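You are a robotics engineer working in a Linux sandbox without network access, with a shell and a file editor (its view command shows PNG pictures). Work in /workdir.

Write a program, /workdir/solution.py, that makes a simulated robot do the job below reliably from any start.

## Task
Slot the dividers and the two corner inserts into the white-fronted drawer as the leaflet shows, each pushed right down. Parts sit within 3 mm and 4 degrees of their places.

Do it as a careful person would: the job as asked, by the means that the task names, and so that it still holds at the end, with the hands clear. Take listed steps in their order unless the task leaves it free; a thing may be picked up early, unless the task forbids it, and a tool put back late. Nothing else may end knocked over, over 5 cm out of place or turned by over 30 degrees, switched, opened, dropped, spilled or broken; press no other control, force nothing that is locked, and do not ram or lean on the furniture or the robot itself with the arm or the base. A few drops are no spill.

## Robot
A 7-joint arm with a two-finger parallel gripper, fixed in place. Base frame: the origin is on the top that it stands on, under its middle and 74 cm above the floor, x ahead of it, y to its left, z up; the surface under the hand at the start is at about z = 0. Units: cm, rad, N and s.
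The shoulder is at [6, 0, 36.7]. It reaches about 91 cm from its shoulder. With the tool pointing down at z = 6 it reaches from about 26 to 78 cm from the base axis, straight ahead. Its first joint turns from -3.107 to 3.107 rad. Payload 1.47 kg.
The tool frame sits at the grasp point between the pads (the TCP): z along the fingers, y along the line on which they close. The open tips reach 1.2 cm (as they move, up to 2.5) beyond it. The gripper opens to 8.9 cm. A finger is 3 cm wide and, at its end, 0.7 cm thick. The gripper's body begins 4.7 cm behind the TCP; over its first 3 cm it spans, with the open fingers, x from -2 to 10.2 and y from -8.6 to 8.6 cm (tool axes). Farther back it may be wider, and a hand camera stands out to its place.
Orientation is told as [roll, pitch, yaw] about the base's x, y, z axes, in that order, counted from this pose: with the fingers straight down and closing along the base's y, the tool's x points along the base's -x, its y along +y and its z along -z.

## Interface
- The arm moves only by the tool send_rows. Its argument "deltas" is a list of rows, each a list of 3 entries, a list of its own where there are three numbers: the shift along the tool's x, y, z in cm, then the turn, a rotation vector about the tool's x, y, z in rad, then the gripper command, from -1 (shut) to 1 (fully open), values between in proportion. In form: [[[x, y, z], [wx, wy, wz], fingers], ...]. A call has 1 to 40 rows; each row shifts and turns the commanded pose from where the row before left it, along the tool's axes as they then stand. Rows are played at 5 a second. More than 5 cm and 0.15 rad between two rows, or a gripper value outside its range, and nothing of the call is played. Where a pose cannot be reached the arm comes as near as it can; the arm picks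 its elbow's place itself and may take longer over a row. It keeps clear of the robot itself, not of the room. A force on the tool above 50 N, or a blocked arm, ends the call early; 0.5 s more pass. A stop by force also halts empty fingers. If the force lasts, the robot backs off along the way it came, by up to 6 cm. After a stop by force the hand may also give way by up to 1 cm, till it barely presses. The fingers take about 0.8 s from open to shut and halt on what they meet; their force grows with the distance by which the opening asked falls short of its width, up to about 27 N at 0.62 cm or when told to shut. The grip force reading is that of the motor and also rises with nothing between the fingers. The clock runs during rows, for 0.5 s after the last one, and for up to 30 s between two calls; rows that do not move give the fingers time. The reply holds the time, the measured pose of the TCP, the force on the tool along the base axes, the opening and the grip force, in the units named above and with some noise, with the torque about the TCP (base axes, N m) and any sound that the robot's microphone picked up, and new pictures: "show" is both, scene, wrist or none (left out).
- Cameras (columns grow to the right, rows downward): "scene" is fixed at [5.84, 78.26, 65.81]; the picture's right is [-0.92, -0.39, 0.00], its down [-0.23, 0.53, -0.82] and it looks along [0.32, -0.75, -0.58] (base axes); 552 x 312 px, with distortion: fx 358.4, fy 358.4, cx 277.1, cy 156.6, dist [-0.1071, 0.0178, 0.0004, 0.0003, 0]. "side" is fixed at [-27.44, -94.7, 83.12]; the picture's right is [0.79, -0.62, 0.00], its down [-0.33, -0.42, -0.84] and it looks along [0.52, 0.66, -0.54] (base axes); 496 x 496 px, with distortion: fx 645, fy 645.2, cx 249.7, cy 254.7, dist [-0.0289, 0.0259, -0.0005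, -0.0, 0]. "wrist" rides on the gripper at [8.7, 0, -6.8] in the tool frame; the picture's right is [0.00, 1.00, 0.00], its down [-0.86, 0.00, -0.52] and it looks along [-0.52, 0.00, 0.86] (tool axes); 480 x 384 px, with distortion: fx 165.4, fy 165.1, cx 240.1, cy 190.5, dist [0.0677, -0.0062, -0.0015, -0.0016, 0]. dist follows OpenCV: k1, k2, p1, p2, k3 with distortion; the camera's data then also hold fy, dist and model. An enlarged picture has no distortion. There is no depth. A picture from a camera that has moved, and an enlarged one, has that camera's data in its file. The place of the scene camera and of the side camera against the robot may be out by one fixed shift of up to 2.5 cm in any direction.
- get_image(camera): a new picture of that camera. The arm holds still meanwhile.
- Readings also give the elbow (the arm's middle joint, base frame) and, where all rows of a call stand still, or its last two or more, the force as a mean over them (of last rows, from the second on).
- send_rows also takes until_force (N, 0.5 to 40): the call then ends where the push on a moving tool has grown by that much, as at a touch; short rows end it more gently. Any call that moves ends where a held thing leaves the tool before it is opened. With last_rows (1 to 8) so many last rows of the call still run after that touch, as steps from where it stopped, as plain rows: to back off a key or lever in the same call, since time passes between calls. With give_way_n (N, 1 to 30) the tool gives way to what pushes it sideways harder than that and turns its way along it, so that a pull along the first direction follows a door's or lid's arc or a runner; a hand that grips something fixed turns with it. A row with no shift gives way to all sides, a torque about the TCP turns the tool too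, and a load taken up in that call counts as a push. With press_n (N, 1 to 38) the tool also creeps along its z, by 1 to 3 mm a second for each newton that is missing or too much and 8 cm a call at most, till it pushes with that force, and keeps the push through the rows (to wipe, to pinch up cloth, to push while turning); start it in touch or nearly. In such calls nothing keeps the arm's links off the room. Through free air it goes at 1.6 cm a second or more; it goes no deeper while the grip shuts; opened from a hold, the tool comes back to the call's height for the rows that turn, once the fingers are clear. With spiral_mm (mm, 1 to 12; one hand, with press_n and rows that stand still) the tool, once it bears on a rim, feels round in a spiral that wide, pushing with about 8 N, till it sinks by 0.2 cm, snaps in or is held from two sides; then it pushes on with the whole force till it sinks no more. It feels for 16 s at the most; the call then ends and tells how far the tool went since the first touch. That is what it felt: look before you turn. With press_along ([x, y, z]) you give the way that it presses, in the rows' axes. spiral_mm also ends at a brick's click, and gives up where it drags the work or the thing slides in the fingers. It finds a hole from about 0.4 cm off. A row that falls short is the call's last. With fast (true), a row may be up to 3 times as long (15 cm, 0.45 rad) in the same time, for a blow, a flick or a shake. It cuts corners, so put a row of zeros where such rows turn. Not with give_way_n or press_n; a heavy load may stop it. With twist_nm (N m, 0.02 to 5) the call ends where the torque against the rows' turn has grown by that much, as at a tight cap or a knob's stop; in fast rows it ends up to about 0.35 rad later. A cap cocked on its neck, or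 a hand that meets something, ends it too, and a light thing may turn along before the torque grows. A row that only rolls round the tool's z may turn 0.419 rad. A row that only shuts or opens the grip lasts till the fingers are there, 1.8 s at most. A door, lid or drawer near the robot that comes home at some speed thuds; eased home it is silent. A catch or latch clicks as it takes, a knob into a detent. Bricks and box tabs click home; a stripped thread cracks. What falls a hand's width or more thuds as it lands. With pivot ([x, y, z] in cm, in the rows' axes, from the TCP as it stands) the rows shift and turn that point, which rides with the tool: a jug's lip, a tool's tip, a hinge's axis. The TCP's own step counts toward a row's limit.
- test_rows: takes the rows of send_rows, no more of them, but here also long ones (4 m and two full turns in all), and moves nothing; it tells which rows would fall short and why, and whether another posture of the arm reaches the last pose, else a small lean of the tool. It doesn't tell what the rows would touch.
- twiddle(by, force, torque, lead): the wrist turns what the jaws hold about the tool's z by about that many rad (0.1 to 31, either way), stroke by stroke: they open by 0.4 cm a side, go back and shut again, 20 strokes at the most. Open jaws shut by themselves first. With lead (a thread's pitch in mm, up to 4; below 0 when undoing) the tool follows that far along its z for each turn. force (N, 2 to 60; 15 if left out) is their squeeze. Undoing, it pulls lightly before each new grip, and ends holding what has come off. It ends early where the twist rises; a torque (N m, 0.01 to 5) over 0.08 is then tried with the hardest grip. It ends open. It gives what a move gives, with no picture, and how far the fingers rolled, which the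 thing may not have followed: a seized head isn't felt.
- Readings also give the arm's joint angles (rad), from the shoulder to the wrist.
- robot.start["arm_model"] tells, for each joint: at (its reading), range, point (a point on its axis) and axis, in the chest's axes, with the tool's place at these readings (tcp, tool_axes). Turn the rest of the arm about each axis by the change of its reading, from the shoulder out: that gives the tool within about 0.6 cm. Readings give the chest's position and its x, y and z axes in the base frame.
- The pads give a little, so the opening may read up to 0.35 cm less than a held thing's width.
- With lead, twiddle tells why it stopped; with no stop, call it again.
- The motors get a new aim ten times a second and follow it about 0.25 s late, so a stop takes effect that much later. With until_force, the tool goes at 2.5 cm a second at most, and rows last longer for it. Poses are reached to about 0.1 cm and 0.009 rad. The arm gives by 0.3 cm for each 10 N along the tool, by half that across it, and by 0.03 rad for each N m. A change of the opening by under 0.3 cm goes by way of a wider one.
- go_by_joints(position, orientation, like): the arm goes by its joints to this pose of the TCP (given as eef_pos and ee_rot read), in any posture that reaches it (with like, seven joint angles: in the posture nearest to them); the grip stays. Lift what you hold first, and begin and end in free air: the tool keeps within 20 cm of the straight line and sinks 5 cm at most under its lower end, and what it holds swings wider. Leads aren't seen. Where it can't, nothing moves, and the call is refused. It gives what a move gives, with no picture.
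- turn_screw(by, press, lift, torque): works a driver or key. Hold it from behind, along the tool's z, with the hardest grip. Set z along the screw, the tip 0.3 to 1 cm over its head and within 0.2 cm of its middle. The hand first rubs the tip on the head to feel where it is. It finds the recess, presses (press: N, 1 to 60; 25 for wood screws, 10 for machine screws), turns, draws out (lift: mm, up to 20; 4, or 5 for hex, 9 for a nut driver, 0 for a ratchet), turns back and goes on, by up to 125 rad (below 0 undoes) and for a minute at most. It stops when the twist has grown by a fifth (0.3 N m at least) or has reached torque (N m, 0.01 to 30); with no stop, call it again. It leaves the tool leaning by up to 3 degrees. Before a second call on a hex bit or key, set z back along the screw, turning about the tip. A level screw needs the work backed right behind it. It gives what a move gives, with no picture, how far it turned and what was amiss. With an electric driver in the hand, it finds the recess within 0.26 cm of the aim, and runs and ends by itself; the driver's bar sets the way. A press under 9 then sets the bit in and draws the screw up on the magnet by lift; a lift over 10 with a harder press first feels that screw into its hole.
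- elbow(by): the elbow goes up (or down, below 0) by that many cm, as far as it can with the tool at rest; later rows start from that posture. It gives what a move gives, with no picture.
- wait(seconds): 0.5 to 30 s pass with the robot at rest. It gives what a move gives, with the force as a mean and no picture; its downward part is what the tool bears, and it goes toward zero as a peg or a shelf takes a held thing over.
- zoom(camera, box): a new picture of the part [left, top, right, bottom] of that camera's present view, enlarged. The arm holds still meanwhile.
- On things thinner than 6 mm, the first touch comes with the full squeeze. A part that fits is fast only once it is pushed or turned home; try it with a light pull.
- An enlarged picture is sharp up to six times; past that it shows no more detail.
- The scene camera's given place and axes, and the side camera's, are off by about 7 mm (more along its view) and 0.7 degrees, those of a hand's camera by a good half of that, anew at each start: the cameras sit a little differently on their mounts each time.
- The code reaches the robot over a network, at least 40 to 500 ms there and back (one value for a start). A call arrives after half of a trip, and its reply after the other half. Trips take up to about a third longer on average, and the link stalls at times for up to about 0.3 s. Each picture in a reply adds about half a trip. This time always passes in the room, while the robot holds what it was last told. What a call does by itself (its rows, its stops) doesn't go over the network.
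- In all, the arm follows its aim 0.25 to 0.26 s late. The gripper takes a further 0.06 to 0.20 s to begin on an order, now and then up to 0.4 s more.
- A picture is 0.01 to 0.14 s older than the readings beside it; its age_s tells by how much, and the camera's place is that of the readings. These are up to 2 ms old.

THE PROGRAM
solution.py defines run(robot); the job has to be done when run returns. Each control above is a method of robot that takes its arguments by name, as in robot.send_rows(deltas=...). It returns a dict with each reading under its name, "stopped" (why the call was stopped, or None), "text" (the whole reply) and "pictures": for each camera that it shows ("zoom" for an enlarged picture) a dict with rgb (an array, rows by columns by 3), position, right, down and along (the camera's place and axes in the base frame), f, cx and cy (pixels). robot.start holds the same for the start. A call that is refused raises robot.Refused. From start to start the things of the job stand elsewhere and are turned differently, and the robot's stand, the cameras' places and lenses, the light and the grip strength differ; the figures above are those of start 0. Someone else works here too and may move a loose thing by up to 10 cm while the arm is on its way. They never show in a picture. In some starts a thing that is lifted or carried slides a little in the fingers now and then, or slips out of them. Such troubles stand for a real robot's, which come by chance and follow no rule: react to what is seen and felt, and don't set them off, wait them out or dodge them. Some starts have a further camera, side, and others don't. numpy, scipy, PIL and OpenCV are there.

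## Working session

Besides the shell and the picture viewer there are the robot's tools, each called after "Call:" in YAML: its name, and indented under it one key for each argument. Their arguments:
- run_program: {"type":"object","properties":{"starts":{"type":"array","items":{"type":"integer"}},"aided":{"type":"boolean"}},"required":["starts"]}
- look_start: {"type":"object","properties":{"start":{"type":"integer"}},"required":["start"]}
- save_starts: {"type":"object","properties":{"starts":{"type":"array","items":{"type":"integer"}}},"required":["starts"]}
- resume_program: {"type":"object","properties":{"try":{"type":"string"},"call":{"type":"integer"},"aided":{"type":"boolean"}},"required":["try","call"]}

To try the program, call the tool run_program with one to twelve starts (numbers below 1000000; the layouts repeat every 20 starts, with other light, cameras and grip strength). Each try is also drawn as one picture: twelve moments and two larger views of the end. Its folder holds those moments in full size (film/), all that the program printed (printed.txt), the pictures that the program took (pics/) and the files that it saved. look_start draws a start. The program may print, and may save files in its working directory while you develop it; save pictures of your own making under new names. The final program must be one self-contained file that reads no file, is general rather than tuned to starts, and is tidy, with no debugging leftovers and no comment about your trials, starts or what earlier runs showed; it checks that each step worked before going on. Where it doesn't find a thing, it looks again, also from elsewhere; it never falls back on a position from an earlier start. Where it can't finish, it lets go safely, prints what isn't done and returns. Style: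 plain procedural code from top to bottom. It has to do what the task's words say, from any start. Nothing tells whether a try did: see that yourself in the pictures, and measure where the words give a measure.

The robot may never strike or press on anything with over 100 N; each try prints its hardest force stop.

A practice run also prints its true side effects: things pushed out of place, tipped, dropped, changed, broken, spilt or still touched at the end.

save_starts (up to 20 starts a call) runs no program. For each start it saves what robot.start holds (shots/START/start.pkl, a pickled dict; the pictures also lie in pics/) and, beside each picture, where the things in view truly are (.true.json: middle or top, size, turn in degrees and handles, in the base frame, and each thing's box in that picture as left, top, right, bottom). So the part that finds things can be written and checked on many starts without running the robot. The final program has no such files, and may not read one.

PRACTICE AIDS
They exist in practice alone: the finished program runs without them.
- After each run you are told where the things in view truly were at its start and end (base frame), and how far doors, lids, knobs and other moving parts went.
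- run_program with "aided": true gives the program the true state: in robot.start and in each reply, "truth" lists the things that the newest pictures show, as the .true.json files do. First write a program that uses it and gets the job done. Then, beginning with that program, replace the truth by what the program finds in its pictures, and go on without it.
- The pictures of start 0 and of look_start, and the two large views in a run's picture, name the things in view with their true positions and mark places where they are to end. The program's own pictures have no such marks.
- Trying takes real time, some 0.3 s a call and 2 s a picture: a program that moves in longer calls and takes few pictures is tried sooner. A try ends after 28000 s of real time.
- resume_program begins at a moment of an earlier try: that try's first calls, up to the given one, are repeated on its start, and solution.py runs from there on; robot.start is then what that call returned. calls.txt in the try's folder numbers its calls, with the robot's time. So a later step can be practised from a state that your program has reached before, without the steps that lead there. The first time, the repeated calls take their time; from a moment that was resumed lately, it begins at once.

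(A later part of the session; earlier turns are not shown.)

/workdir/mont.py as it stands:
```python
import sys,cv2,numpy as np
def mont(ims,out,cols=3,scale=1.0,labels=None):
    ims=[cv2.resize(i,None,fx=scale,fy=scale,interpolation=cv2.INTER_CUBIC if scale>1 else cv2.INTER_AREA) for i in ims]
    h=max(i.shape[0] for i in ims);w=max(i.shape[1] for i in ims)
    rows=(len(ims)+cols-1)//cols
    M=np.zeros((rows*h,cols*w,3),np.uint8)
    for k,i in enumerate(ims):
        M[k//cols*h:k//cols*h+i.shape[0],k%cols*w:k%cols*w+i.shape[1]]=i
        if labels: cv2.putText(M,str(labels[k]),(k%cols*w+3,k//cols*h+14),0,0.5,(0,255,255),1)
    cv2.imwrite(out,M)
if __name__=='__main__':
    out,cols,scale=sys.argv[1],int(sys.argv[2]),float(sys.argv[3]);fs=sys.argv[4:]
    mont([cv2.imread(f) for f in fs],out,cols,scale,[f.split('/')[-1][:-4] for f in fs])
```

```bash
cd /workdir && ls && wc -l src/*.py devlog.py dev.py && cat src/a_geo.py src/b_see.py
```

```text
V3.pkl
aided1.py
aided2.py
aided3.py
cal.pkl
col.pkl
col2.pkl
common.py
d011.pkl
dev.py
devlog.py
drv1.py
drv2.py
fitlib.py
ik.py
ik2.py
ik3.py
kin.py
mk.sh
mont.py
o1.txt
o2.txt
pics
q1.py
q2.py
runs
s1.sh
shots
solution.py
src
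start0
t1.py
t10.py
t11.py
t12.py
t13.py
t14.py
t15.py
t16.py
t17.py
t18.py
t19.py
t2.py
t20.py
t21.py
t3.py
t4.py
t5.py
t6.py
t7.py
t8.py
t9.py
tl.py
v
x3.npy
  249 src/a_geo.py
  126 src/b_see.py
  177 src/c_find.py
  225 src/d_arm.py
  156 src/e_world.py
  192 src/f_job.py
   68 devlog.py
   45 dev.py
 1238 total
"""Fit the dividers and the corner inserts into the white-fronted drawer.

All things are found with the hand camera, by fitting models of the kit to its
pictures. Lengths are in cm. A pose is a 4 x 4 matrix. The drawer's frame has
its origin under the middle of the inside, on the board that it stands on, with
x away from the white front and z up.
"""
import cv2
import numpy as np
from scipy.ndimage import gaussian_filter1d, map_coordinates
from scipy.optimize import least_squares
from scipy.spatial.transform import Rotation

PI = np.pi
X, Y, Z = np.eye(3)

# The widest opening of the fingers, and a height at which the empty hand clears everything on the board.
OPEN, ALOFT = 8.9, 16.0

# The drawer, and about how high the top of its board is.
BOARD_TOP = 0.9
INNER_X, INNER_Y, WALL, RIM, FLOOR = 12.0, 15.0, 1.3, 7.0, 0.8
FRONT_X, FRONT_Y, FRONT_TOP = -15.0, 17.5, 8.2
PITCH_X, PITCH_Y, GROOVE, GROOVE_DEPTH = 6.0, 7.5, 0.68, 0.6

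# The parts. A divider's x runs along it, away from the end that goes into the wall.
THICK, HEIGHT = 0.6, 5.5
CUP = np.array([6.8, 5.4, 6.2])
DIVIDERS = {  # length, places of the notches, edge that they open to, colour
    "lengthwise": (24.9, (-6.0, 0.0, 6.0), 1, "orange"),
    "long": (30.9, (-7.5, 0.0, 7.5), -1, "walnut"),
    "medium": (16.8, (-0.45, 7.05), -1, "walnut"),
    "short": (9.3, (3.3,), -1, "walnut"),
}

# Where along each divider the fingers have room once it is in the drawer.
HANDLES = {"lengthwise": 0.0, "long": 2.3, "medium": 1.9, "short": -0.5}

# Colours against that of the maple drawer: mean and spread of brightness, red less green, green less blue (logs).
COLOURS = {
    "orange": ((-0.50, 0.225, 0.16), (0.33, 0.055, 0.06)),
    "walnut": ((-0.88, 0.13, -0.045), (0.28, 0.038, 0.04)),
    "white": ((-0.10, -0.10, -0.19), (0.40, 0.055, 0.05)),
    "teal": ((-0.80, -0.50, -0.25), (0.45, 0.18, 0.07)),
    "board": ((-0.45, 0.068, -0.03), (0.25, 0.032, 0.032)),
    "maple": ((-0.10, 0.01, 0.01), (0.28, 0.05, 0.05)),
    "other": ((-0.70, 0.00, -0.05), (1.00, 0.30, 0.30)),
}

# The leaflet's steps in their order: part, x and y of its middle, turn of its x.
LEAFLET = [
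    ("lengthwise", 0.0, -7.5, 0.0),
    ("lengthwise", 0.0, 0.0, 0.0),
    ("lengthwise", 0.0, 7.5, 0.0),
    ("long", 6.0, 0.0, PI / 2),
    ("medium", 0.0, 7.05, -PI / 2),
    ("medium", -6.0, -7.05, PI / 2),
    ("short", -6.0, 10.8, -PI / 2),
    ("short", 0.0, -10.8, PI / 2),
    ("teal", 9.15, -11.4, PI / 2),
    ("white", 9.15, 11.4, -PI / 2),
]


# ---------------------------------------------------------------- poses

def pose(place=(0, 0, 0), turn=(0, 0, 0)):
    """Pose from a place and a rotation vector. Stacks of them give a stack."""
    place, turn = np.broadcast_arrays(np.asarray(place, float), np.asarray(turn, float))
    T = np.zeros(place.shape[:-1] + (4, 4))
    T[..., :3, :3] = Rotation.from_rotvec(turn.copy()).as_matrix()
    T[..., :3, 3] = place
    T[..., 3, 3] = 1
    return T


def frame(place, axes):
    """Pose from a place and three axes that may be rounded."""
    u, _, vt = np.linalg.svd(np.array(axes, float).T)
    T = pose(place)
    T[:3, :3] = u @ vt
    return T


def inv(T):
    return np.linalg.inv(T)


def carry(T, points):
    """Points given in the frame T, as seen from the frame that T is given in."""
    return np.asarray(points, float) @ np.swapaxes(T[..., :3, :3], -1, -2) + (
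        T[:3, 3] if T.ndim == 2 else T[:, None, :3, 3])


def turn_of(T):
    return Rotation.from_matrix(T[:3, :3]).as_rotvec()


def unit(v):
    return v / (np.linalg.norm(v, axis=-1, keepdims=True) + 1e-12)


def raised(T, height):
    return pose(height * Z) @ T


def turned(T, turn):
    """The pose T turned where it is, by a rotation vector in the base frame."""
    return pose(T[:3, 3], turn) @ pose(-T[:3, 3]) @ T


def tilt_of(T):
    """The angle between a frame's z and the vertical."""
    return np.arccos(np.clip(T[..., 2, 2], -1, 1))


def yaw_of(T):
    return np.arctan2(T[1, 0], T[0, 0])


def hand_pose(place, yaw=0.0, pitch=0.0, roll=0.0):
    """Fingers down, camera toward yaw. At a pitch of 0.54 the camera looks straight down."""
    return pose(place, yaw * Z) @ pose(turn=PI * X) @ pose(turn=pitch * Y) @ pose(turn=roll * X)


# ---------------------------------------------------------------- shapes

def edge(start, end, face=0 * Z, flank=0 * Z, bright=0 * Z):
    """An edge with, where they are known, the normals of its two faces and the way to its brighter side."""
    return np.array([start, end, face, flank, bright], float)


def sample_edges(edges, step=0.6):
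    samples = []
    for a, b, *ways in edges:
        n = max(2, int(np.linalg.norm(b - a) / step))
        samples += [(a + (b - a) * (k + 0.5) / n, unit(b - a), *ways) for k in range(n)]
    return dict(zip(("points", "along", "face", "flank", "bright"), np.array(samples).transpose(1, 0, 2)))


def box(corner, other):
    return np.minimum(corner, other), np.maximum(corner, other)


def fill_boxes(boxes, step):
    """Points spread evenly through boxes."""
    points = []
    for lo, hi in np.array(boxes, float):
        counts = np.maximum(np.rint((hi - lo) / step), 1).astype(int)
        points += [lo + (hi - lo) * (np.array(cell) + 0.5) / counts for cell in np.ndindex(*counts)]
    return np.array(points)


def drawer_shape():
    a, b = INNER_X, INNER_Y
    edges = [edge([x, -16.5, FRONT_TOP], [x, 16.5, FRONT_TOP]) for x in (FRONT_X, -a - WALL)]
    edges.append(edge([a + WALL, -b, RIM], [a + WALL, b, RIM]))
    boxes = [box([FRONT_X, -FRONT_Y, 0], [-a - WALL, FRONT_Y, FRONT_TOP]), box([-a, -b, 0], [a, b, FLOOR])]
    for s in (-1, 1):
        edges.append(edge([-a, s * (b + WALL), RIM], [a, s * (b + WALL), RIM], bright=-s * Y))
        for out, run, half, span, pitch in ((s * X, Y, a, b, PITCH_Y), (s * Y, X, b, a, PITCH_X)):
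            stops = [-span - WALL, -pitch, 0, pitch, span + WALL]
            outer = (half + WALL) * out + RIM * Z
            boxes.append(box((half + GROOVE_DEPTH) * out + stops[0] * run, outer + stops[-1] * run))
            for u0, u1 in zip(stops, stops[1:]):
                boxes.append(box(half * out + (u0 + GROOVE / 2) * run, outer + (u1 - GROOVE / 2) * run))
                edges.append(edge(half * out + (max(u0, -span) + 0.8) * run + RIM * Z,
                                  half * out + (min(u1, span) - 0.8) * run + RIM * Z))
            for u in stops[1:-1]:
                for e in (-1, 1):
                    foot = half * out + (u + e * GROOVE / 2) * run
                    edges.append(edge(foot + 1.6 * Z, foot + 6.0 * Z, bright=e * run))
    return dict(sample_edges(edges), boxes=np.array(boxes), colour="maple", cup=False)


def divider_shape(length, notches, side, colour):
    a, t, h, c, n = length / 2, THICK / 2, HEIGHT / 2, 0.3, GROOVE / 2
    outline = [(a - c, h), (a, h - c), (a, c - h), (a - c, -h), (c - a, -h), (-a, c - h), (-a, h - c), (c - a, h)]
    for u in notches:
        outline += [(u - n - 0.18, h), (u - n, h - 0.4), (u - n, 0), (u + n, 0), (u + n, h - 0.4), (u + n + 0.18, h)]
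    edges = []
    for (u0, v0), (u1, v1) in zip(outline, outline[1:] + outline[:1]):
        edges.append(edge([u0, -t, side * v0], [u0, t, side * v0]))
        if np.hypot(u1 - u0, v1 - v0) > 0.75 or v0 == v1 == 0:
            out = np.array([v0 - v1, 0, side * (u1 - u0)])
            edges += [edge([u0, y, side * v0], [u1, y, side * v1], y * Y, out) for y in (-t, t)]
    stops = [-a - n, *notches, a + n]
    boxes = [box([-a, -t, 0], [a, t, -side * h])]
    boxes += [box([u0 + n, -t, 0], [u1 - n, t, side * h]) for u0, u1 in zip(stops, stops[1:])]
    return dict(sample_edges(edges, 0.5), boxes=np.array(boxes), body=fill_boxes(boxes, 1.6),
                half=np.array([a, t, h]), colour=colour, cup=False)


def cup_shape(colour):
    """An insert: a cup with round corners that is narrower at its foot."""
    a, b, h = CUP / 2
    wall, taper = 0.25, 0.27
    edges, boxes = [], [box([0.4 - a, 0.4 - b, -h], [a - 0.4, b - 0.4, wall - h])]
    for out, run, half, span in ((X, Y, a, b), (-X, Y, a, b), (Y, X, b, a), (-Y, X, b, a)):
        for inset, z, flank, bright in ((0, h, out, 0 * Z), (wall, h, -out, out), (taper, -h, out, 0 * Z)):
            middle, reach = (half - inset) * out + z * Z, (span - inset - 0.55) * run
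            edges.append(edge(middle - reach, middle + reach, z * Z, flank, bright))
        beside = np.cross(Z, out)
        corner = (half - 0.13) * out + (span - 0.13) * beside
        edges.append(edge(corner + h * Z, corner - taper * (out + beside) - h * Z, out, beside))
        for inset, z in ((0.1, h), (0.3, -h)):
            reach = (span - inset - 0.3) * run
            boxes.append(box((half - inset) * out - reach, (half - inset - 0.15) * out + reach + z * Z))
    return dict(sample_edges(edges, 0.4), boxes=np.array(boxes), body=fill_boxes(boxes, 2.2),
                half=CUP / 2, colour=colour, cup=True)


SHAPES = {name: divider_shape(*sizes) for name, sizes in DIVIDERS.items()}
SHAPES.update(drawer=drawer_shape(), teal=cup_shape("teal"), white=cup_shape("white"))


def tip_reach(opening):
    """How far the fingertips stand beyond the TCP."""
    return np.sqrt(5.5 ** 2 - (opening / 2 - 0.9) ** 2) - 3.0


def hand_boxes(opening):
    """The gripper and its camera as boxes in the tool's frame."""
    y, z = opening / 2, tip_reach(opening)
    boxes = [([-2.2, -5.4, -9.0], [2.2, 5.4, -4.7]), ([-4.2, -5.8, -17.0], [4.2, 5.8, -9.0]),
             ([6.9, -1.6, -10.5], [11.8, 1.6, -6.2])]
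    for lo, hi in (([-1.55, y, z - 4.0], [1.55, y + 0.72, z]), ([-0.95, y, z - 4.0], [0.95, y + 1.3, z - 1.1]),
                   ([-1.6, y, z - 5.0], [1.6, y + 1.8, z - 3.9]), ([-1.6, y, z - 8.0], [1.6, y + 4.1, z - 5.0])):
        boxes += [(lo, hi), ([lo[0], -hi[1], lo[2]], [hi[0], -lo[1], hi[2]])]
    return np.array(boxes, float)


def ray_entry(eye, rays, T, boxes, shrink=0.0):
    """At what multiple of each ray it first enters one of the boxes of a body at T (inf if never)."""
    start = carry(inv(T), eye)
    rays = rays @ T[:3, :3]
    rays = np.where(np.abs(rays) < 1e-9, 1e-9, rays)

    def span(lo, hi, some):
        t0, t1 = (lo + shrink - start) / some, (hi - shrink - start) / some
        return np.minimum(t0, t1).max(1), np.maximum(t0, t1).min(1)

    near, far = span(boxes[:, 0].min(0), boxes[:, 1].max(0), rays)
    index = np.flatnonzero((near < far) & (far > 0))
    first = np.full(len(rays), np.inf)
    for lo, hi in boxes:
        near, far = span(lo, hi, rays[index])
        first[index] = np.where((near < far) & (near > 0), np.minimum(first[index], near), first[index])
    return first


# ---------------------------------------------------------------- pictures

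def tool_of(reply):
    turn = Rotation.from_euler("xyz", reply["ee_rot"]).as_rotvec()
    return pose(reply["eef_pos"], turn) @ pose(turn=PI * Y)


def make_view(picture, reply, mount):
    """A hand camera picture with its geometry. mount corrects the camera's given pose."""
    given = frame(picture["position"], [picture["right"], picture["down"], picture["along"]])
    return dict(image=np.asarray(picture["rgb"], np.float32), given=given, camera=given @ mount,
                tool=tool_of(reply), opening=reply["opening"],
                f=np.array([picture["f"], picture.get("fy", picture["f"])]),
                centre=np.array([picture["cx"], picture["cy"]]), dist=picture.get("dist", np.zeros(5)))


def project(view, points, camera=None):
    """Pixels and depths of points in the base frame."""
    camera = view["camera"] if camera is None else camera
    q = (points - camera[:3, 3]) @ camera[:3, :3]
    depth = np.maximum(q[..., 2], 1e-3)
    x, y = q[..., 0] / depth, q[..., 1] / depth
    k1, k2, p1, p2, _ = view["dist"]
    r2 = np.minimum(x * x + y * y, 5)
    gain = 1 + k1 * r2 + k2 * r2 * r2
    flat = np.stack([x * gain + 2 * p1 * x * y + p2 * (r2 + 2 * x * x),
                     y * gain + p1 * (r2 + 2 * y * y) + 2 * p2 * x * y], -1)
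    return flat * view["f"] + view["centre"], depth


def in_sight(view, points, bodies):
    """Which points are hidden neither by the bodies (pose, boxes) nor by the hand."""
    eye = view["camera"][:3, 3]
    seen = ray_entry(eye, points - eye, view["tool"], hand_boxes(view["opening"]), -0.1) > 1
    for T, boxes in bodies:
        seen &= ray_entry(eye, points - eye, T, boxes, 0.04) > 1
    return seen


def shows(view, shape, T, stride=1):
    """Which of a shape's edge points face this camera. A cup's round edges show only as outlines."""
    rays = (view["camera"][:3, 3] - T[..., :3, 3])[..., None, :] @ T[..., :3, :3] - shape["points"][::stride]
    face, flank = ((rays * shape[key][::stride]).sum(-1) >= 0 for key in ("face", "flank"))
    return face != flank if shape["cup"] else face | flank


def find_edges(view, shape, T, bodies, reach):
    """Look for the shape's edges up to reach pixels from where the pose T puts them.

    Gives the numbers of the edge points in sight, the pixels found for them, the
    edges' normals in the picture and their strengths (0 where there is none).
    """
    points = carry(T, shape["points"])
    pixels, depth = project(view, points)
    along = project(view, points + 0.01 * shape["along"] @ T[:3, :3].T)[0] - pixels
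    height, width = view["image"].shape[:2]
    usable = (depth > 1) & np.all((pixels > reach + 3) & (pixels < np.array([width, height]) - reach - 4), 1)
    usable &= np.linalg.norm(along, axis=1) * depth / view["f"][0] > 0.003
    index = np.flatnonzero(usable & shows(view, shape, T))
    index = index[in_sight(view, points[index], bodies + [(T, shape["boxes"])])]
    pixels, along = pixels[index], unit(along[index])
    normal = along[:, ::-1] * [-1, 1]
    toward = project(view, points[index] + 0.01 * shape["bright"][index] @ T[:3, :3].T)[0] - pixels
    sign = np.sign((toward * normal).sum(1))[:, None]
    steps = np.arange(-reach - 1, reach + 1.01, 0.25)
    spots = (pixels[:, None, None] + steps[:, None] * normal[:, None, None]
             + np.array([-1, 0, 1])[:, None, None] * along[:, None, None])
    profile = np.stack([map_coordinates(view["image"][..., c], [spots[..., 1], spots[..., 0]], order=1).mean(1)
                        for c in range(3)], -1)
    slope = 4 * gaussian_filter1d(profile, 2.5, axis=1, order=1)[:, 3:-3]
    slope /= 20 + profile.mean((1, 2), keepdims=True)
    steps = steps[3:-3]
    size = np.sqrt((slope ** 2).mean(2))
    size = np.where(sign * slope.sum(2) < 0, 0, size)
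    peak = (size[:, 1:-1] >= size[:, :-2]) & (size[:, 1:-1] > size[:, 2:])
    k = 1 + np.argmax(peak * size[:, 1:-1] / (1 + (steps[1:-1] / reach) ** 2), 1)
    a, b, c = (size[np.arange(len(k)), k + d] for d in (-1, 0, 1))
    offset = steps[k] + 0.125 * (a - c) / np.minimum(a - 2 * b + c, -1e-9)
    return index, pixels + offset[:, None] * normal, normal, b * peak.any(1)


def fit_pose(views, shape, T, slack, bodies, reaches, mount_slack=None):
    """Move a shape from the pose T till its edges lie on those in the views.

    slack tells how far it may shift and turn along its own axes. With
    mount_slack the camera's mount is fitted too. Gives the pose and the share
    of the edges in sight that were matched.
    """
    slack = np.concatenate([slack, np.zeros(6) if mount_slack is None else mount_slack])
    free = slack > 0
    start, cameras, x, share = T, [view["camera"] for view in views], np.zeros(12), 0.0

    def unpack(values):
        x[free] = values
        return start @ pose(x[:3], x[3:6]), pose(x[6:9], x[9:])

    def misses(values):
        body, mount = unpack(values)
        points = carry(body, shape["points"])
        return np.concatenate([((project(view, points[index], camera @ mount)[0] - pixels) * normal).sum(1) * weight
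                               for view, camera, (index, pixels, normal, weight) in zip(views, cameras, found)]
                              + [0.3 * values / slack[free]])

    for reach in reaches:
        found = [find_edges(view, shape, T, bodies, reach) for view in views]
        found = [(index, pixels, normal, np.clip(size / 0.04 - 0.25, 0, 1)) for index, pixels, normal, size in found]
        result = least_squares(misses, x[free], loss="cauchy", f_scale=0.2 * reach, x_scale=slack[free], max_nfev=25)
        T, mount = unpack(result.x)
        for view, camera in zip(views, cameras):
            view["camera"] = camera @ mount
        weights = np.concatenate([weight for _, _, _, weight in found])
        share = np.sum((np.abs(result.fun[:len(weights)]) < 0.7 * weights) & (weights > 0.2)) / (len(weights) + 10)
    return T, share


def depth_map(view, T, boxes, shrink=0.0):
    """The depth of a body at every second pixel of a view (inf where it isn't seen)."""
    height, width = view["image"].shape[:2]
    if "rays" not in view:
        pixels = np.stack(np.meshgrid(np.arange(0.5, width, 2), np.arange(0.5, height, 2)), -1).reshape(-1, 1, 2)
        flat = cv2.undistortPoints((pixels - view["centre"]) / view["f"], np.eye(3), np.array(view["dist"], float))
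        view["rays"] = np.insert(flat[:, 0], 2, 1, axis=1)
    camera = view["camera"]
    return ray_entry(camera[:3, 3], view["rays"] @ camera[:3, :3].T, T, boxes, shrink).reshape(height // 2, width // 2)
```

```bash
cd /workdir && cat src/c_find.py src/d_arm.py
```

```text
# ---------------------------------------------------------------- searching

def edge_maps(view):
    """How much of an edge there is near each pixel, for eight directions of its normal."""
    if "edges" not in view:
        image = cv2.GaussianBlur(view["image"], (0, 0), 0.7)
        image = image / 8, 20 + image.mean(2, keepdims=True)
        gx, gy = (cv2.Sobel(image[0], cv2.CV_32F, 1 - k, k) / image[1] for k in (0, 1))
        size = np.array([np.sqrt(((np.cos(a) * gx + np.sin(a) * gy) ** 2).mean(2)) for a in np.arange(8) * PI / 8],
                        np.float32)
        size = np.maximum(size - 1.3 * np.roll(size, 4, 0), 0)
        view["edges"] = np.array([cv2.GaussianBlur(s * s / (s * s + 0.02 ** 2), (0, 0), 1.0) for s in size])
    return view["edges"]


def pixel_index(view, pixels, depth):
    """Rows and columns of the pixels, and whether they are in the picture."""
    height, width = view["image"].shape[:2]
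    columns, rows = np.rint(np.clip(pixels[..., 0], -1, width)), np.rint(np.clip(pixels[..., 1], -1, height))
    inside = (columns >= 0) & (columns < width) & (rows >= 0) & (rows < height) & (depth > 1)
    return (rows * inside).astype(int), (columns * inside).astype(int), inside


def edge_evidence(view, points, ahead):
    """Edge strength at points, for edges that run toward the points ahead."""
    pixels, depth = project(view, points)
    along = project(view, ahead)[0] - pixels
    direction = np.rint(np.arctan2(along[..., 0], -along[..., 1]) * 8 / PI).astype(int) % 8
    rows, columns, inside = pixel_index(view, pixels, depth)
    return edge_maps(view)[direction, rows, columns] * inside


def best_apart(poses, values, count):
    """The numbers of the best poses, leaving out those that are much like a better one."""
    order = np.argsort(-values)[:20 * count]
    cells = np.rint(np.concatenate([poses[order, :3, 3] / 1.5, 3 * poses[order, :3, 0], 2 * poses[order, :3, 1]], 1))
    return order[np.sort(np.unique(cells, axis=0, return_index=True)[1])[:count]]


def climb(score, poses, slack, counts, rng):
    """Improve poses by random steps that shrink, keeping fewer of them each round. The best comes first."""
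    values = score(poses)
    for n, count in enumerate(counts):
        best = best_apart(poses, values, count)
        poses, values = poses[best], values[best]
        copies = max(4, 600 // len(poses))
        steps = rng.normal(size=(len(poses) * copies, 6)) * slack * 0.8 ** n
        steps *= rng.random(steps.shape) < 0.6
        tries = np.repeat(poses, copies, 0) @ pose(steps[:, :3], steps[:, 3:])
        results = score(tries).reshape(-1, copies)
        better = results.max(1) > values
        winners = np.arange(len(poses)) * copies + results.argmax(1)
        poses[better], values[better] = tries[winners[better]], results.max(1)[better]
    return poses[np.argsort(-values)]


def search_drawer(view, rng):
    """The best pose for the drawer in one picture from above, and the share of its edges found."""
    shape = SHAPES["drawer"]
    points = shape["points"][::7]
    ahead = points + 0.1 * shape["along"][::7]

    def score(poses):
        return np.concatenate([edge_evidence(view, carry(some, points), carry(some, ahead)).mean(1)
                               for some in np.array_split(poses, 1 + len(poses) // 4000)])

    x, y = view["tool"][:2, 3]
    x, y, yaw = (grid.ravel() for grid in np.meshgrid(x + np.arange(-12, 12, 0.7), y + np.arange(-30, 30, 0.7),
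                                                      np.arange(-0.6, 0.61, 0.05)))
    poses = pose(np.stack([x, y, np.full_like(x, BOARD_TOP)], 1), np.outer(yaw, Z))
    best = climb(score, poses, [0.4, 0.4, 0.4, 0, 0, 0.02], [300, 200, 100, 50, 20, 10], rng)[0]
    return fit_pose([view], shape, best, [1, 1, 1, 0.02, 0.02, 0.05], [], [4, 3, 2])


def log_colours(view):
    """The logarithm of the colour at every second pixel, and the depth of the hand there."""
    image = cv2.resize(view["image"], None, fx=0.5, fy=0.5, interpolation=cv2.INTER_AREA)
    return np.log(image + 16), depth_map(view, view["tool"], hand_boxes(view["opening"]), -0.15)


def maple_colour(view, drawer):
    image, hand = log_colours(view)
    return np.median(image[depth_map(view, drawer, SHAPES["drawer"]["boxes"][1:]) < hand], 0)


def colour_odds(view, maple):
    """For each colour, how much every second pixel speaks for it (up to 1) or against it (down to -1.5)."""
    if "odds" not in view:
        image, view["hand"] = log_colours(view)
        image -= maple
        tone = np.stack([image.mean(2), image[..., 0] - image[..., 1], image[..., 1] - image[..., 2]], -1)
        likely = {name: (1 + (((tone - mean) / spread) ** 2).sum(2) / 8) ** -5.5 / np.prod(spread)
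                  for name, (mean, spread) in COLOURS.items()}
        total = sum(likely.values())
        view["odds"] = {name: np.clip(0.5 * np.log(p / (total - p + 1e-9) + 1e-9) + 0.3, -1.5, 1)
                        for name, p in likely.items()}
    return view["odds"]


def backdrop(view, colour, maple, known):
    """What a view tells about a part of this colour beyond the known bodies: colour evidence, and their depth."""
    odds = colour_odds(view, maple)[colour].copy()
    depth = view["hand"]
    cache = view.setdefault("depths", {})
    for T, shape in known:
        key = T.tobytes()
        if key not in cache:
            cache[key] = depth_map(view, T, shape["boxes"], -0.1)
        if shape["colour"] == colour:
            odds[np.isfinite(cache[key])] = np.minimum(odds[np.isfinite(cache[key])], 0)
        depth = np.minimum(depth, cache[key])
    return odds, depth


def colour_evidence(view, odds, known_depth, points):
    """Colour evidence at points (0 where they are hidden), and whether they are in sight."""
    pixels, depth = project(view, points)
    rows, columns, inside = pixel_index(view, pixels, depth)
    seen = inside & (depth < known_depth[rows // 2, columns // 2] + 0.4)
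    return odds[rows // 2, columns // 2] * seen, seen


def inside_bodies(points, bodies, margin=0.0):
    """Which points lie in one of the bodies (pose, boxes), grown by the margin."""
    flat = points.reshape(-1, 3)
    hit = np.zeros(len(flat), bool)
    for T, boxes in bodies:
        local = carry(inv(T), flat)
        near = np.flatnonzero(np.all((local > boxes[:, 0].min(0) - margin) & (local < boxes[:, 1].max(0) + margin), 1))
        for lo, hi in boxes:
            hit[near] |= np.all((local[near] > lo - margin) & (local[near] < hi + margin), 1)
    return hit.reshape(points.shape[:-1])


def part_score(views, backdrops, shape, poses, stride):
    """How well the colours and edges in the views bear out each of the poses of a part (about 1 at best)."""
    points = shape["points"][::stride]
    body, ahead = carry(poses, shape["body"]), carry(poses, points + 0.1 * shape["along"][::stride])
    points = carry(poses, points)
    colours = edges = 0
    for view, (odds, depth) in zip(views, backdrops):
        colours += np.array(colour_evidence(view, odds, depth, body))
        seen = colour_evidence(view, odds, depth, points)[1] & shows(view, shape, poses, stride)
        edges += np.array([(edge_evidence(view, points, ahead) - 0.25) * seen, seen])
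    sunk = np.maximum(-0.1 - points[..., 2].min(1), 0)
    return 0.6 * (colours[0] / (colours[1] + 1)).mean(1) + 2 * (edges[0] / (edges[1] + 1)).mean(1) - 0.5 * sunk


def search_part(job, views, shape, known, upright):
    """The pose of a part that the views bear out best, with known bodies (pose, shape) set aside."""
    rng = job["rng"]
    backdrops = [backdrop(view, shape["colour"], job["maple"], known) for view in views]
    corner, cell = job["board"][:3, 3] - [22, 47, BOARD_TOP], 0.7
    grid = corner + cell * (np.stack(np.indices((76, 133, 22)), -1) + 0.5)
    votes, sights = sum(np.array(colour_evidence(view, *back, grid)) for view, back in zip(views, backdrops))
    votes /= sights + 1
    votes[inside_bodies(grid, [(T, other["boxes"]) for T, other in known], 0.1)] = -1

    count = 40000
    weights = np.maximum(votes.ravel(), 0.001) ** 2
    spots = grid.reshape(-1, 3)[rng.choice(votes.size, count, p=weights / weights.sum())]
    poses = pose(spots, np.outer(rng.uniform(-PI, PI, count), Z))
    if upright:
        poses[:, 2, 3] = job["board"][2, 3] + shape["half"][2]
    else:
        quarters = np.array([0 * X, X, -X, 2 * X, Y, -Y])[rng.integers(6, size=count)] * PI / 2
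        poses = poses @ pose(turn=rng.normal(size=(count, 3)) * [0.5, 0.15, 0] * rng.random((count, 1))) @ pose(turn=quarters)
    cells = np.clip((carry(poses, shape["body"]) - corner) // cell, 0, np.array(votes.shape) - 1).astype(int)
    poses = poses[best_apart(poses, votes[cells[..., 0], cells[..., 1], cells[..., 2]].sum(1), 1000)]

    turn = 0.7 / shape["half"][0]
    slack = [0.7, 0.4, 0, 0, 0, turn] if upright else [0.7, 0.6, 0.6, 0.2, turn, turn]
    counts = [200, 100, 50, 25, 12, 6] if upright else [300, 200, 150, 100, 50, 25, 12, 6]
    poses = climb(lambda some: part_score(views, backdrops, shape, some, 5), poses, slack, counts, rng)
    return poses[0], part_score(views, backdrops, shape, poses[:1], 1)[0]


# ---------------------------------------------------------------- the arm's posture

def arm_model(start):
    """The arm's geometry, with joint ranges that keep it off its stops, off itself and high over the table."""
    model = start["arm_model"]
    low, high = np.array(model["range"]).T + [[0.3], [-0.3]]
    low[1:5], high[1:5] = (-1.2, -2.2, 0.5, -2.2), (1.2, 2.2, 2.85, 2.2)
    return dict(axis=unit(np.array(model["axis"])), point=np.array(model["point"]), at=np.array(model["at"]),
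                tool=frame(model["tcp"], model["tool_axes"]), low=low, high=high,
                chest=frame(start["chest position"], start["chest axes"]))


def arm_state(arm, angles):
    """The tool's poses and Jacobians (in m and rad) for a stack of joint angles."""
    T, joints = np.tile(arm["chest"], (len(angles), 1, 1)), []
    for axis, point, turns in zip(arm["axis"], arm["point"], (angles - arm["at"]).T):
        joints.append((T[:, :3, :3] @ axis, carry(T, [point])[:, 0]))
        T = T @ pose(point, np.outer(turns, axis)) @ pose(-point)
    T = T @ arm["tool"]
    return T, np.stack([np.hstack([np.cross(axis, T[:, :3, 3] - point) / 100, axis]) for axis, point in joints], -1)


def track(arm, angles, goal, rounds=3):
    """The joint angles that the arm comes to on its way to a goal, and by how much they miss it."""
    for _ in range(rounds):
        T, J = arm_state(arm, angles)
        turn = Rotation.from_matrix(goal[:3, :3] @ np.swapaxes(T[:, :3, :3], 1, 2)).as_rotvec()
        miss = np.hstack([(goal[:3, 3] - T[:, :3, 3]) / 100, turn])
        across = np.swapaxes(J, 1, 2)
        step = (across @ np.linalg.solve(J @ across + 1e-4 * np.eye(6), miss[..., None]))[..., 0]
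        angles = angles + step / np.maximum(np.abs(step).max(1, keepdims=True) / 0.3, 1)
    return angles, np.linalg.norm(miss, axis=1)


def strain(arm, angles):
    return np.maximum(np.maximum(arm["low"] - angles, angles - arm["high"]), 0).max(-1)


def postures(arm, goal, rng, count):
    """Joint angles that put the tool at the goal, with the elbow leaning more or less to either side."""
    bearing = np.arctan2(goal[1, 3], goal[0, 3] - arm["point"][0, 0])
    arm_roll, wrist_roll = rng.uniform(-2.1, 2.1, (2, count))
    seeds = [bearing, 0, 0, 2.6, 0, 0.4, 0] + rng.normal(size=(count, 7)) * [0.3, 0.3, 0, 0.2, 0, 0.6, 0]
    seeds[:, 0] -= arm_roll
    seeds[:, 1], seeds[:, 2], seeds[:, 4] = -0.3 * arm_roll * wrist_roll, arm_roll, wrist_roll
    seeds[:, 6] = (bearing - yaw_of(goal) - 0.7 * wrist_roll + PI) % (2 * PI) - PI
    angles, miss = track(arm, seeds, goal, 14)
    return angles[(miss < 0.002) & (strain(arm, angles) < 0.15)]


def effort(arm, angles, path):
    """How hard a path is from each of the postures: joints that race, come near their stops or fall short."""
    worst = np.zeros((3, len(angles)))
    for goal in path:
        before = angles
        angles, miss = track(arm, angles, goal)
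        worst = np.maximum(worst, [np.abs(angles - before).max(1), 2 * strain(arm, angles), 30 * miss])
    return worst.sum(0)


def hazard(job, starts, ends):
    """The cost of straight ways of the joints: their length, the hand's straying from free air, refused postures."""
    angles = np.linspace(*np.broadcast_arrays(starts, ends), 12)
    corners = [[0, -5.2, 2], [0, 5.2, 2], [0, -8.6, -5], [0, 8.6, -5], [11.8, 0, -6.2], [11.8, 0, -10.5]]
    x, y, z = carry(arm_state(job["arm"], angles.reshape(-1, 7))[0], corners).T
    stray = np.max([ALOFT - 3.5 - z, x - 47 - 0.45 * np.minimum(z, 25), 17 - x, z - 55,
                    np.minimum(np.abs(y - job["board"][1, 3]) - 49, 20 - z)], 0)
    stray = np.maximum(stray, 0).max(0).reshape(angles.shape[:-1]).mean(0)
    shunned = sum(np.exp(-((angles[1:] - posture) ** 2).sum(-1) / 0.1).max(0) for posture in job["shunned"])
    return 0.5 * stray + shunned + 0.015 * np.abs(ends - starts).max(-1)


def plan_route(job, goal, plans):
    """Plan a way of the joints to the goal, to arrive in a posture that suits one of the plans.

    A plan is a list of goals to go through from there. Gives the postures on
    the way, that plan and its cost.
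    """
    arm, rng, now = job["arm"], job["rng"], np.array(job["reply"]["joint angles"])
    lasts = postures(arm, goal, rng, 150)
    if not len(lasts):
        return [], plans[0], np.inf
    efforts = np.array([effort(arm, lasts, path_through(goal, plan, 2.0)) for plan in plans])
    best = np.argsort(efforts.min(0) + 0.01 * np.abs(lasts - now).max(1))[:25]
    lasts, efforts = lasts[best], efforts[:, best]
    y = (job["aim"][1, 3] + goal[1, 3]) / 2
    hubs = np.vstack([now] + [postures(arm, hand_pose([38, y, z], yaw), rng, 12)
                              for z in (24, 34) for yaw in (-1.2, 0, 1.2)])
    costs = hazard(job, now, hubs)[:, None] + hazard(job, hubs[:, None], lasts) + efforts.min(0)
    hub, last = np.unravel_index(costs.argmin(), costs.shape)
    route = [posture for a, b in ((now, hubs[hub]), (hubs[hub], lasts[last]))
             for posture in np.linspace(a, b, 1 + int(np.ceil(np.abs(b - a).max() / 1.0)))[1:]]
    return route, plans[efforts[:, last].argmin()], costs.min()


# ---------------------------------------------------------------- moving

def go_by_joints(job, goal, like):
    """Go to the goal in about that posture. Tells whether the arm got there."""
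    orientation = Rotation.from_matrix((goal @ pose(turn=PI * Y))[:3, :3]).as_euler("xyz")
    try:
        job["reply"] = job["robot"].go_by_joints(position=goal[:3, 3].tolist(), orientation=orientation.tolist(),
                                                 like=np.asarray(like, float).tolist())
    except job["robot"].Refused as why:
        note("     ! refused", goal[:3, 3], np.array(like), np.array(job["reply"]["joint angles"]), why)
        return False
    job["aim"] = tool_of(job["reply"]) if job["reply"]["stopped"] else goal
    return not job["reply"]["stopped"]


def between(start, goal, share):
    return pose(share * (goal - start)[:3, 3]) @ start @ pose(turn=share * turn_of(inv(start) @ goal))


def path_through(start, goals, step):
    """Poses in straight lines from start through the goals, a row apart."""
    path = [start]
    for goal in goals:
        start = path[-1]
        gap = inv(start) @ goal
        n = int(np.ceil(max(np.linalg.norm(gap[:3, 3]) / step, np.linalg.norm(turn_of(gap)) / 0.12, 0.5)))
        path += [between(start, goal, k / n) for k in range(1, n + 1)]
    return path


def ways(start, goal):
    """Lists of goals that lead from start to the goal. Where the hand has far to turn, it may turn either way."""
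    if abs(turn_of(goal @ inv(start))[2]) < 1.7:
        return [[goal]]
    middle = between(start, goal, 0.5)
    return [[middle, goal], [turned(middle, PI * Z), goal]]


def move(job, goals, step=3.5, rest=2, **options):
    """Move the tool through the goals. Tells whether it got to the last without a stop.

    job["aim"] follows the robot's commanded pose, from which the next rows count.
    """
    path = path_through(job["aim"], goals, step)
    path += path[-1:] * rest
    for first in range(0, len(path) - 1, 40):
        piece = path[first:first + 41]
        steps = [inv(a) @ b for a, b in zip(piece, piece[1:])]
        rows = [[step[:3, 3].tolist(), turn_of(step).tolist(), job["grip"]] for step in steps]
        reply = job["reply"] = job["robot"].send_rows(deltas=rows, **options)
        tool = tool_of(reply)
        if "row's line" in (reply["stopped"] or ""):
            passed = np.array(path_through(piece[0], piece[1:], 0.05))
            job["aim"] = passed[np.argmin(np.linalg.norm(passed[:, :3, 3] - tool[:3, 3], axis=1))]
            return False
        if reply["stopped"] or any(key.startswith("out of reach") for key in reply):
            job["aim"] = tool
            return False
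        job["aim"] = piece[-1]
    return True


def set_grip(job, opening):
    """Open the fingers to a width, or with 0 shut them. Gives the width that they come to."""
    job["grip"] = grip_for(opening)
    move(job, [job["aim"]], rest=3)
    return job["reply"]["opening"]


def grip_for(opening):
    return float(np.clip(opening / 4.43 - 1, -1, 1))


def feel(job, goal, force, step=0.4):
    """Move to the goal, but stop at a touch. Tells whether the way was free."""
    return move(job, [goal], step, rest=1, until_force=force)


def creep(job, goal, force):
    """Come slowly to the goal through free air, and take out what the readings show to be amiss."""
    for _ in range(3):
        if not feel(job, goal, force, 0.3):
            return False
        miss = inv(goal) @ tool_of(job["reply"])
        shift, turn = miss[:3, 3] * 0.4, turn_of(miss) * (np.abs(turn_of(miss)) > 0.0055)
        job["aim"] = goal @ pose(shift, turn)
        if np.linalg.norm(miss[:2, 3]) < 0.12 and not turn.any():
            break
    return True


def height_over(job, T):
    """How far the tool is above the pose T."""
    return job["reply"]["eef_pos"][2] - T[2, 3]


def aloft(T):
    return raised(T, max(ALOFT - T[2, 3], 0))


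def rise(job):
    if job["aim"][2, 3] < ALOFT - 0.1:
        move(job, [aloft(job["aim"])], rest=0)


def travel(job, goal, opening, plans=([],)):
    """Take the empty hand to a goal aloft, in a posture that suits one of the plans for later. Gives that plan."""
    rise(job)
    for _ in range(5):
        route, plan, cost = plan_route(job, goal, plans)
        for posture in route:
            if not go_by_joints(job, goal if posture is route[-1] else arm_state(job["arm"], posture[None])[0][0], posture):
                job["shunned"].append(posture)
                break
        else:
            break
    job["grip"] = grip_for(opening)
    move(job, [goal], rest=3)
    return plan


def picture(job):
    return make_view(job["robot"].get_image(camera="wrist")["pictures"]["wrist"], job["reply"], job["mount"])


def look(job, goal):
    travel(job, goal, OPEN)
    return picture(job)
```

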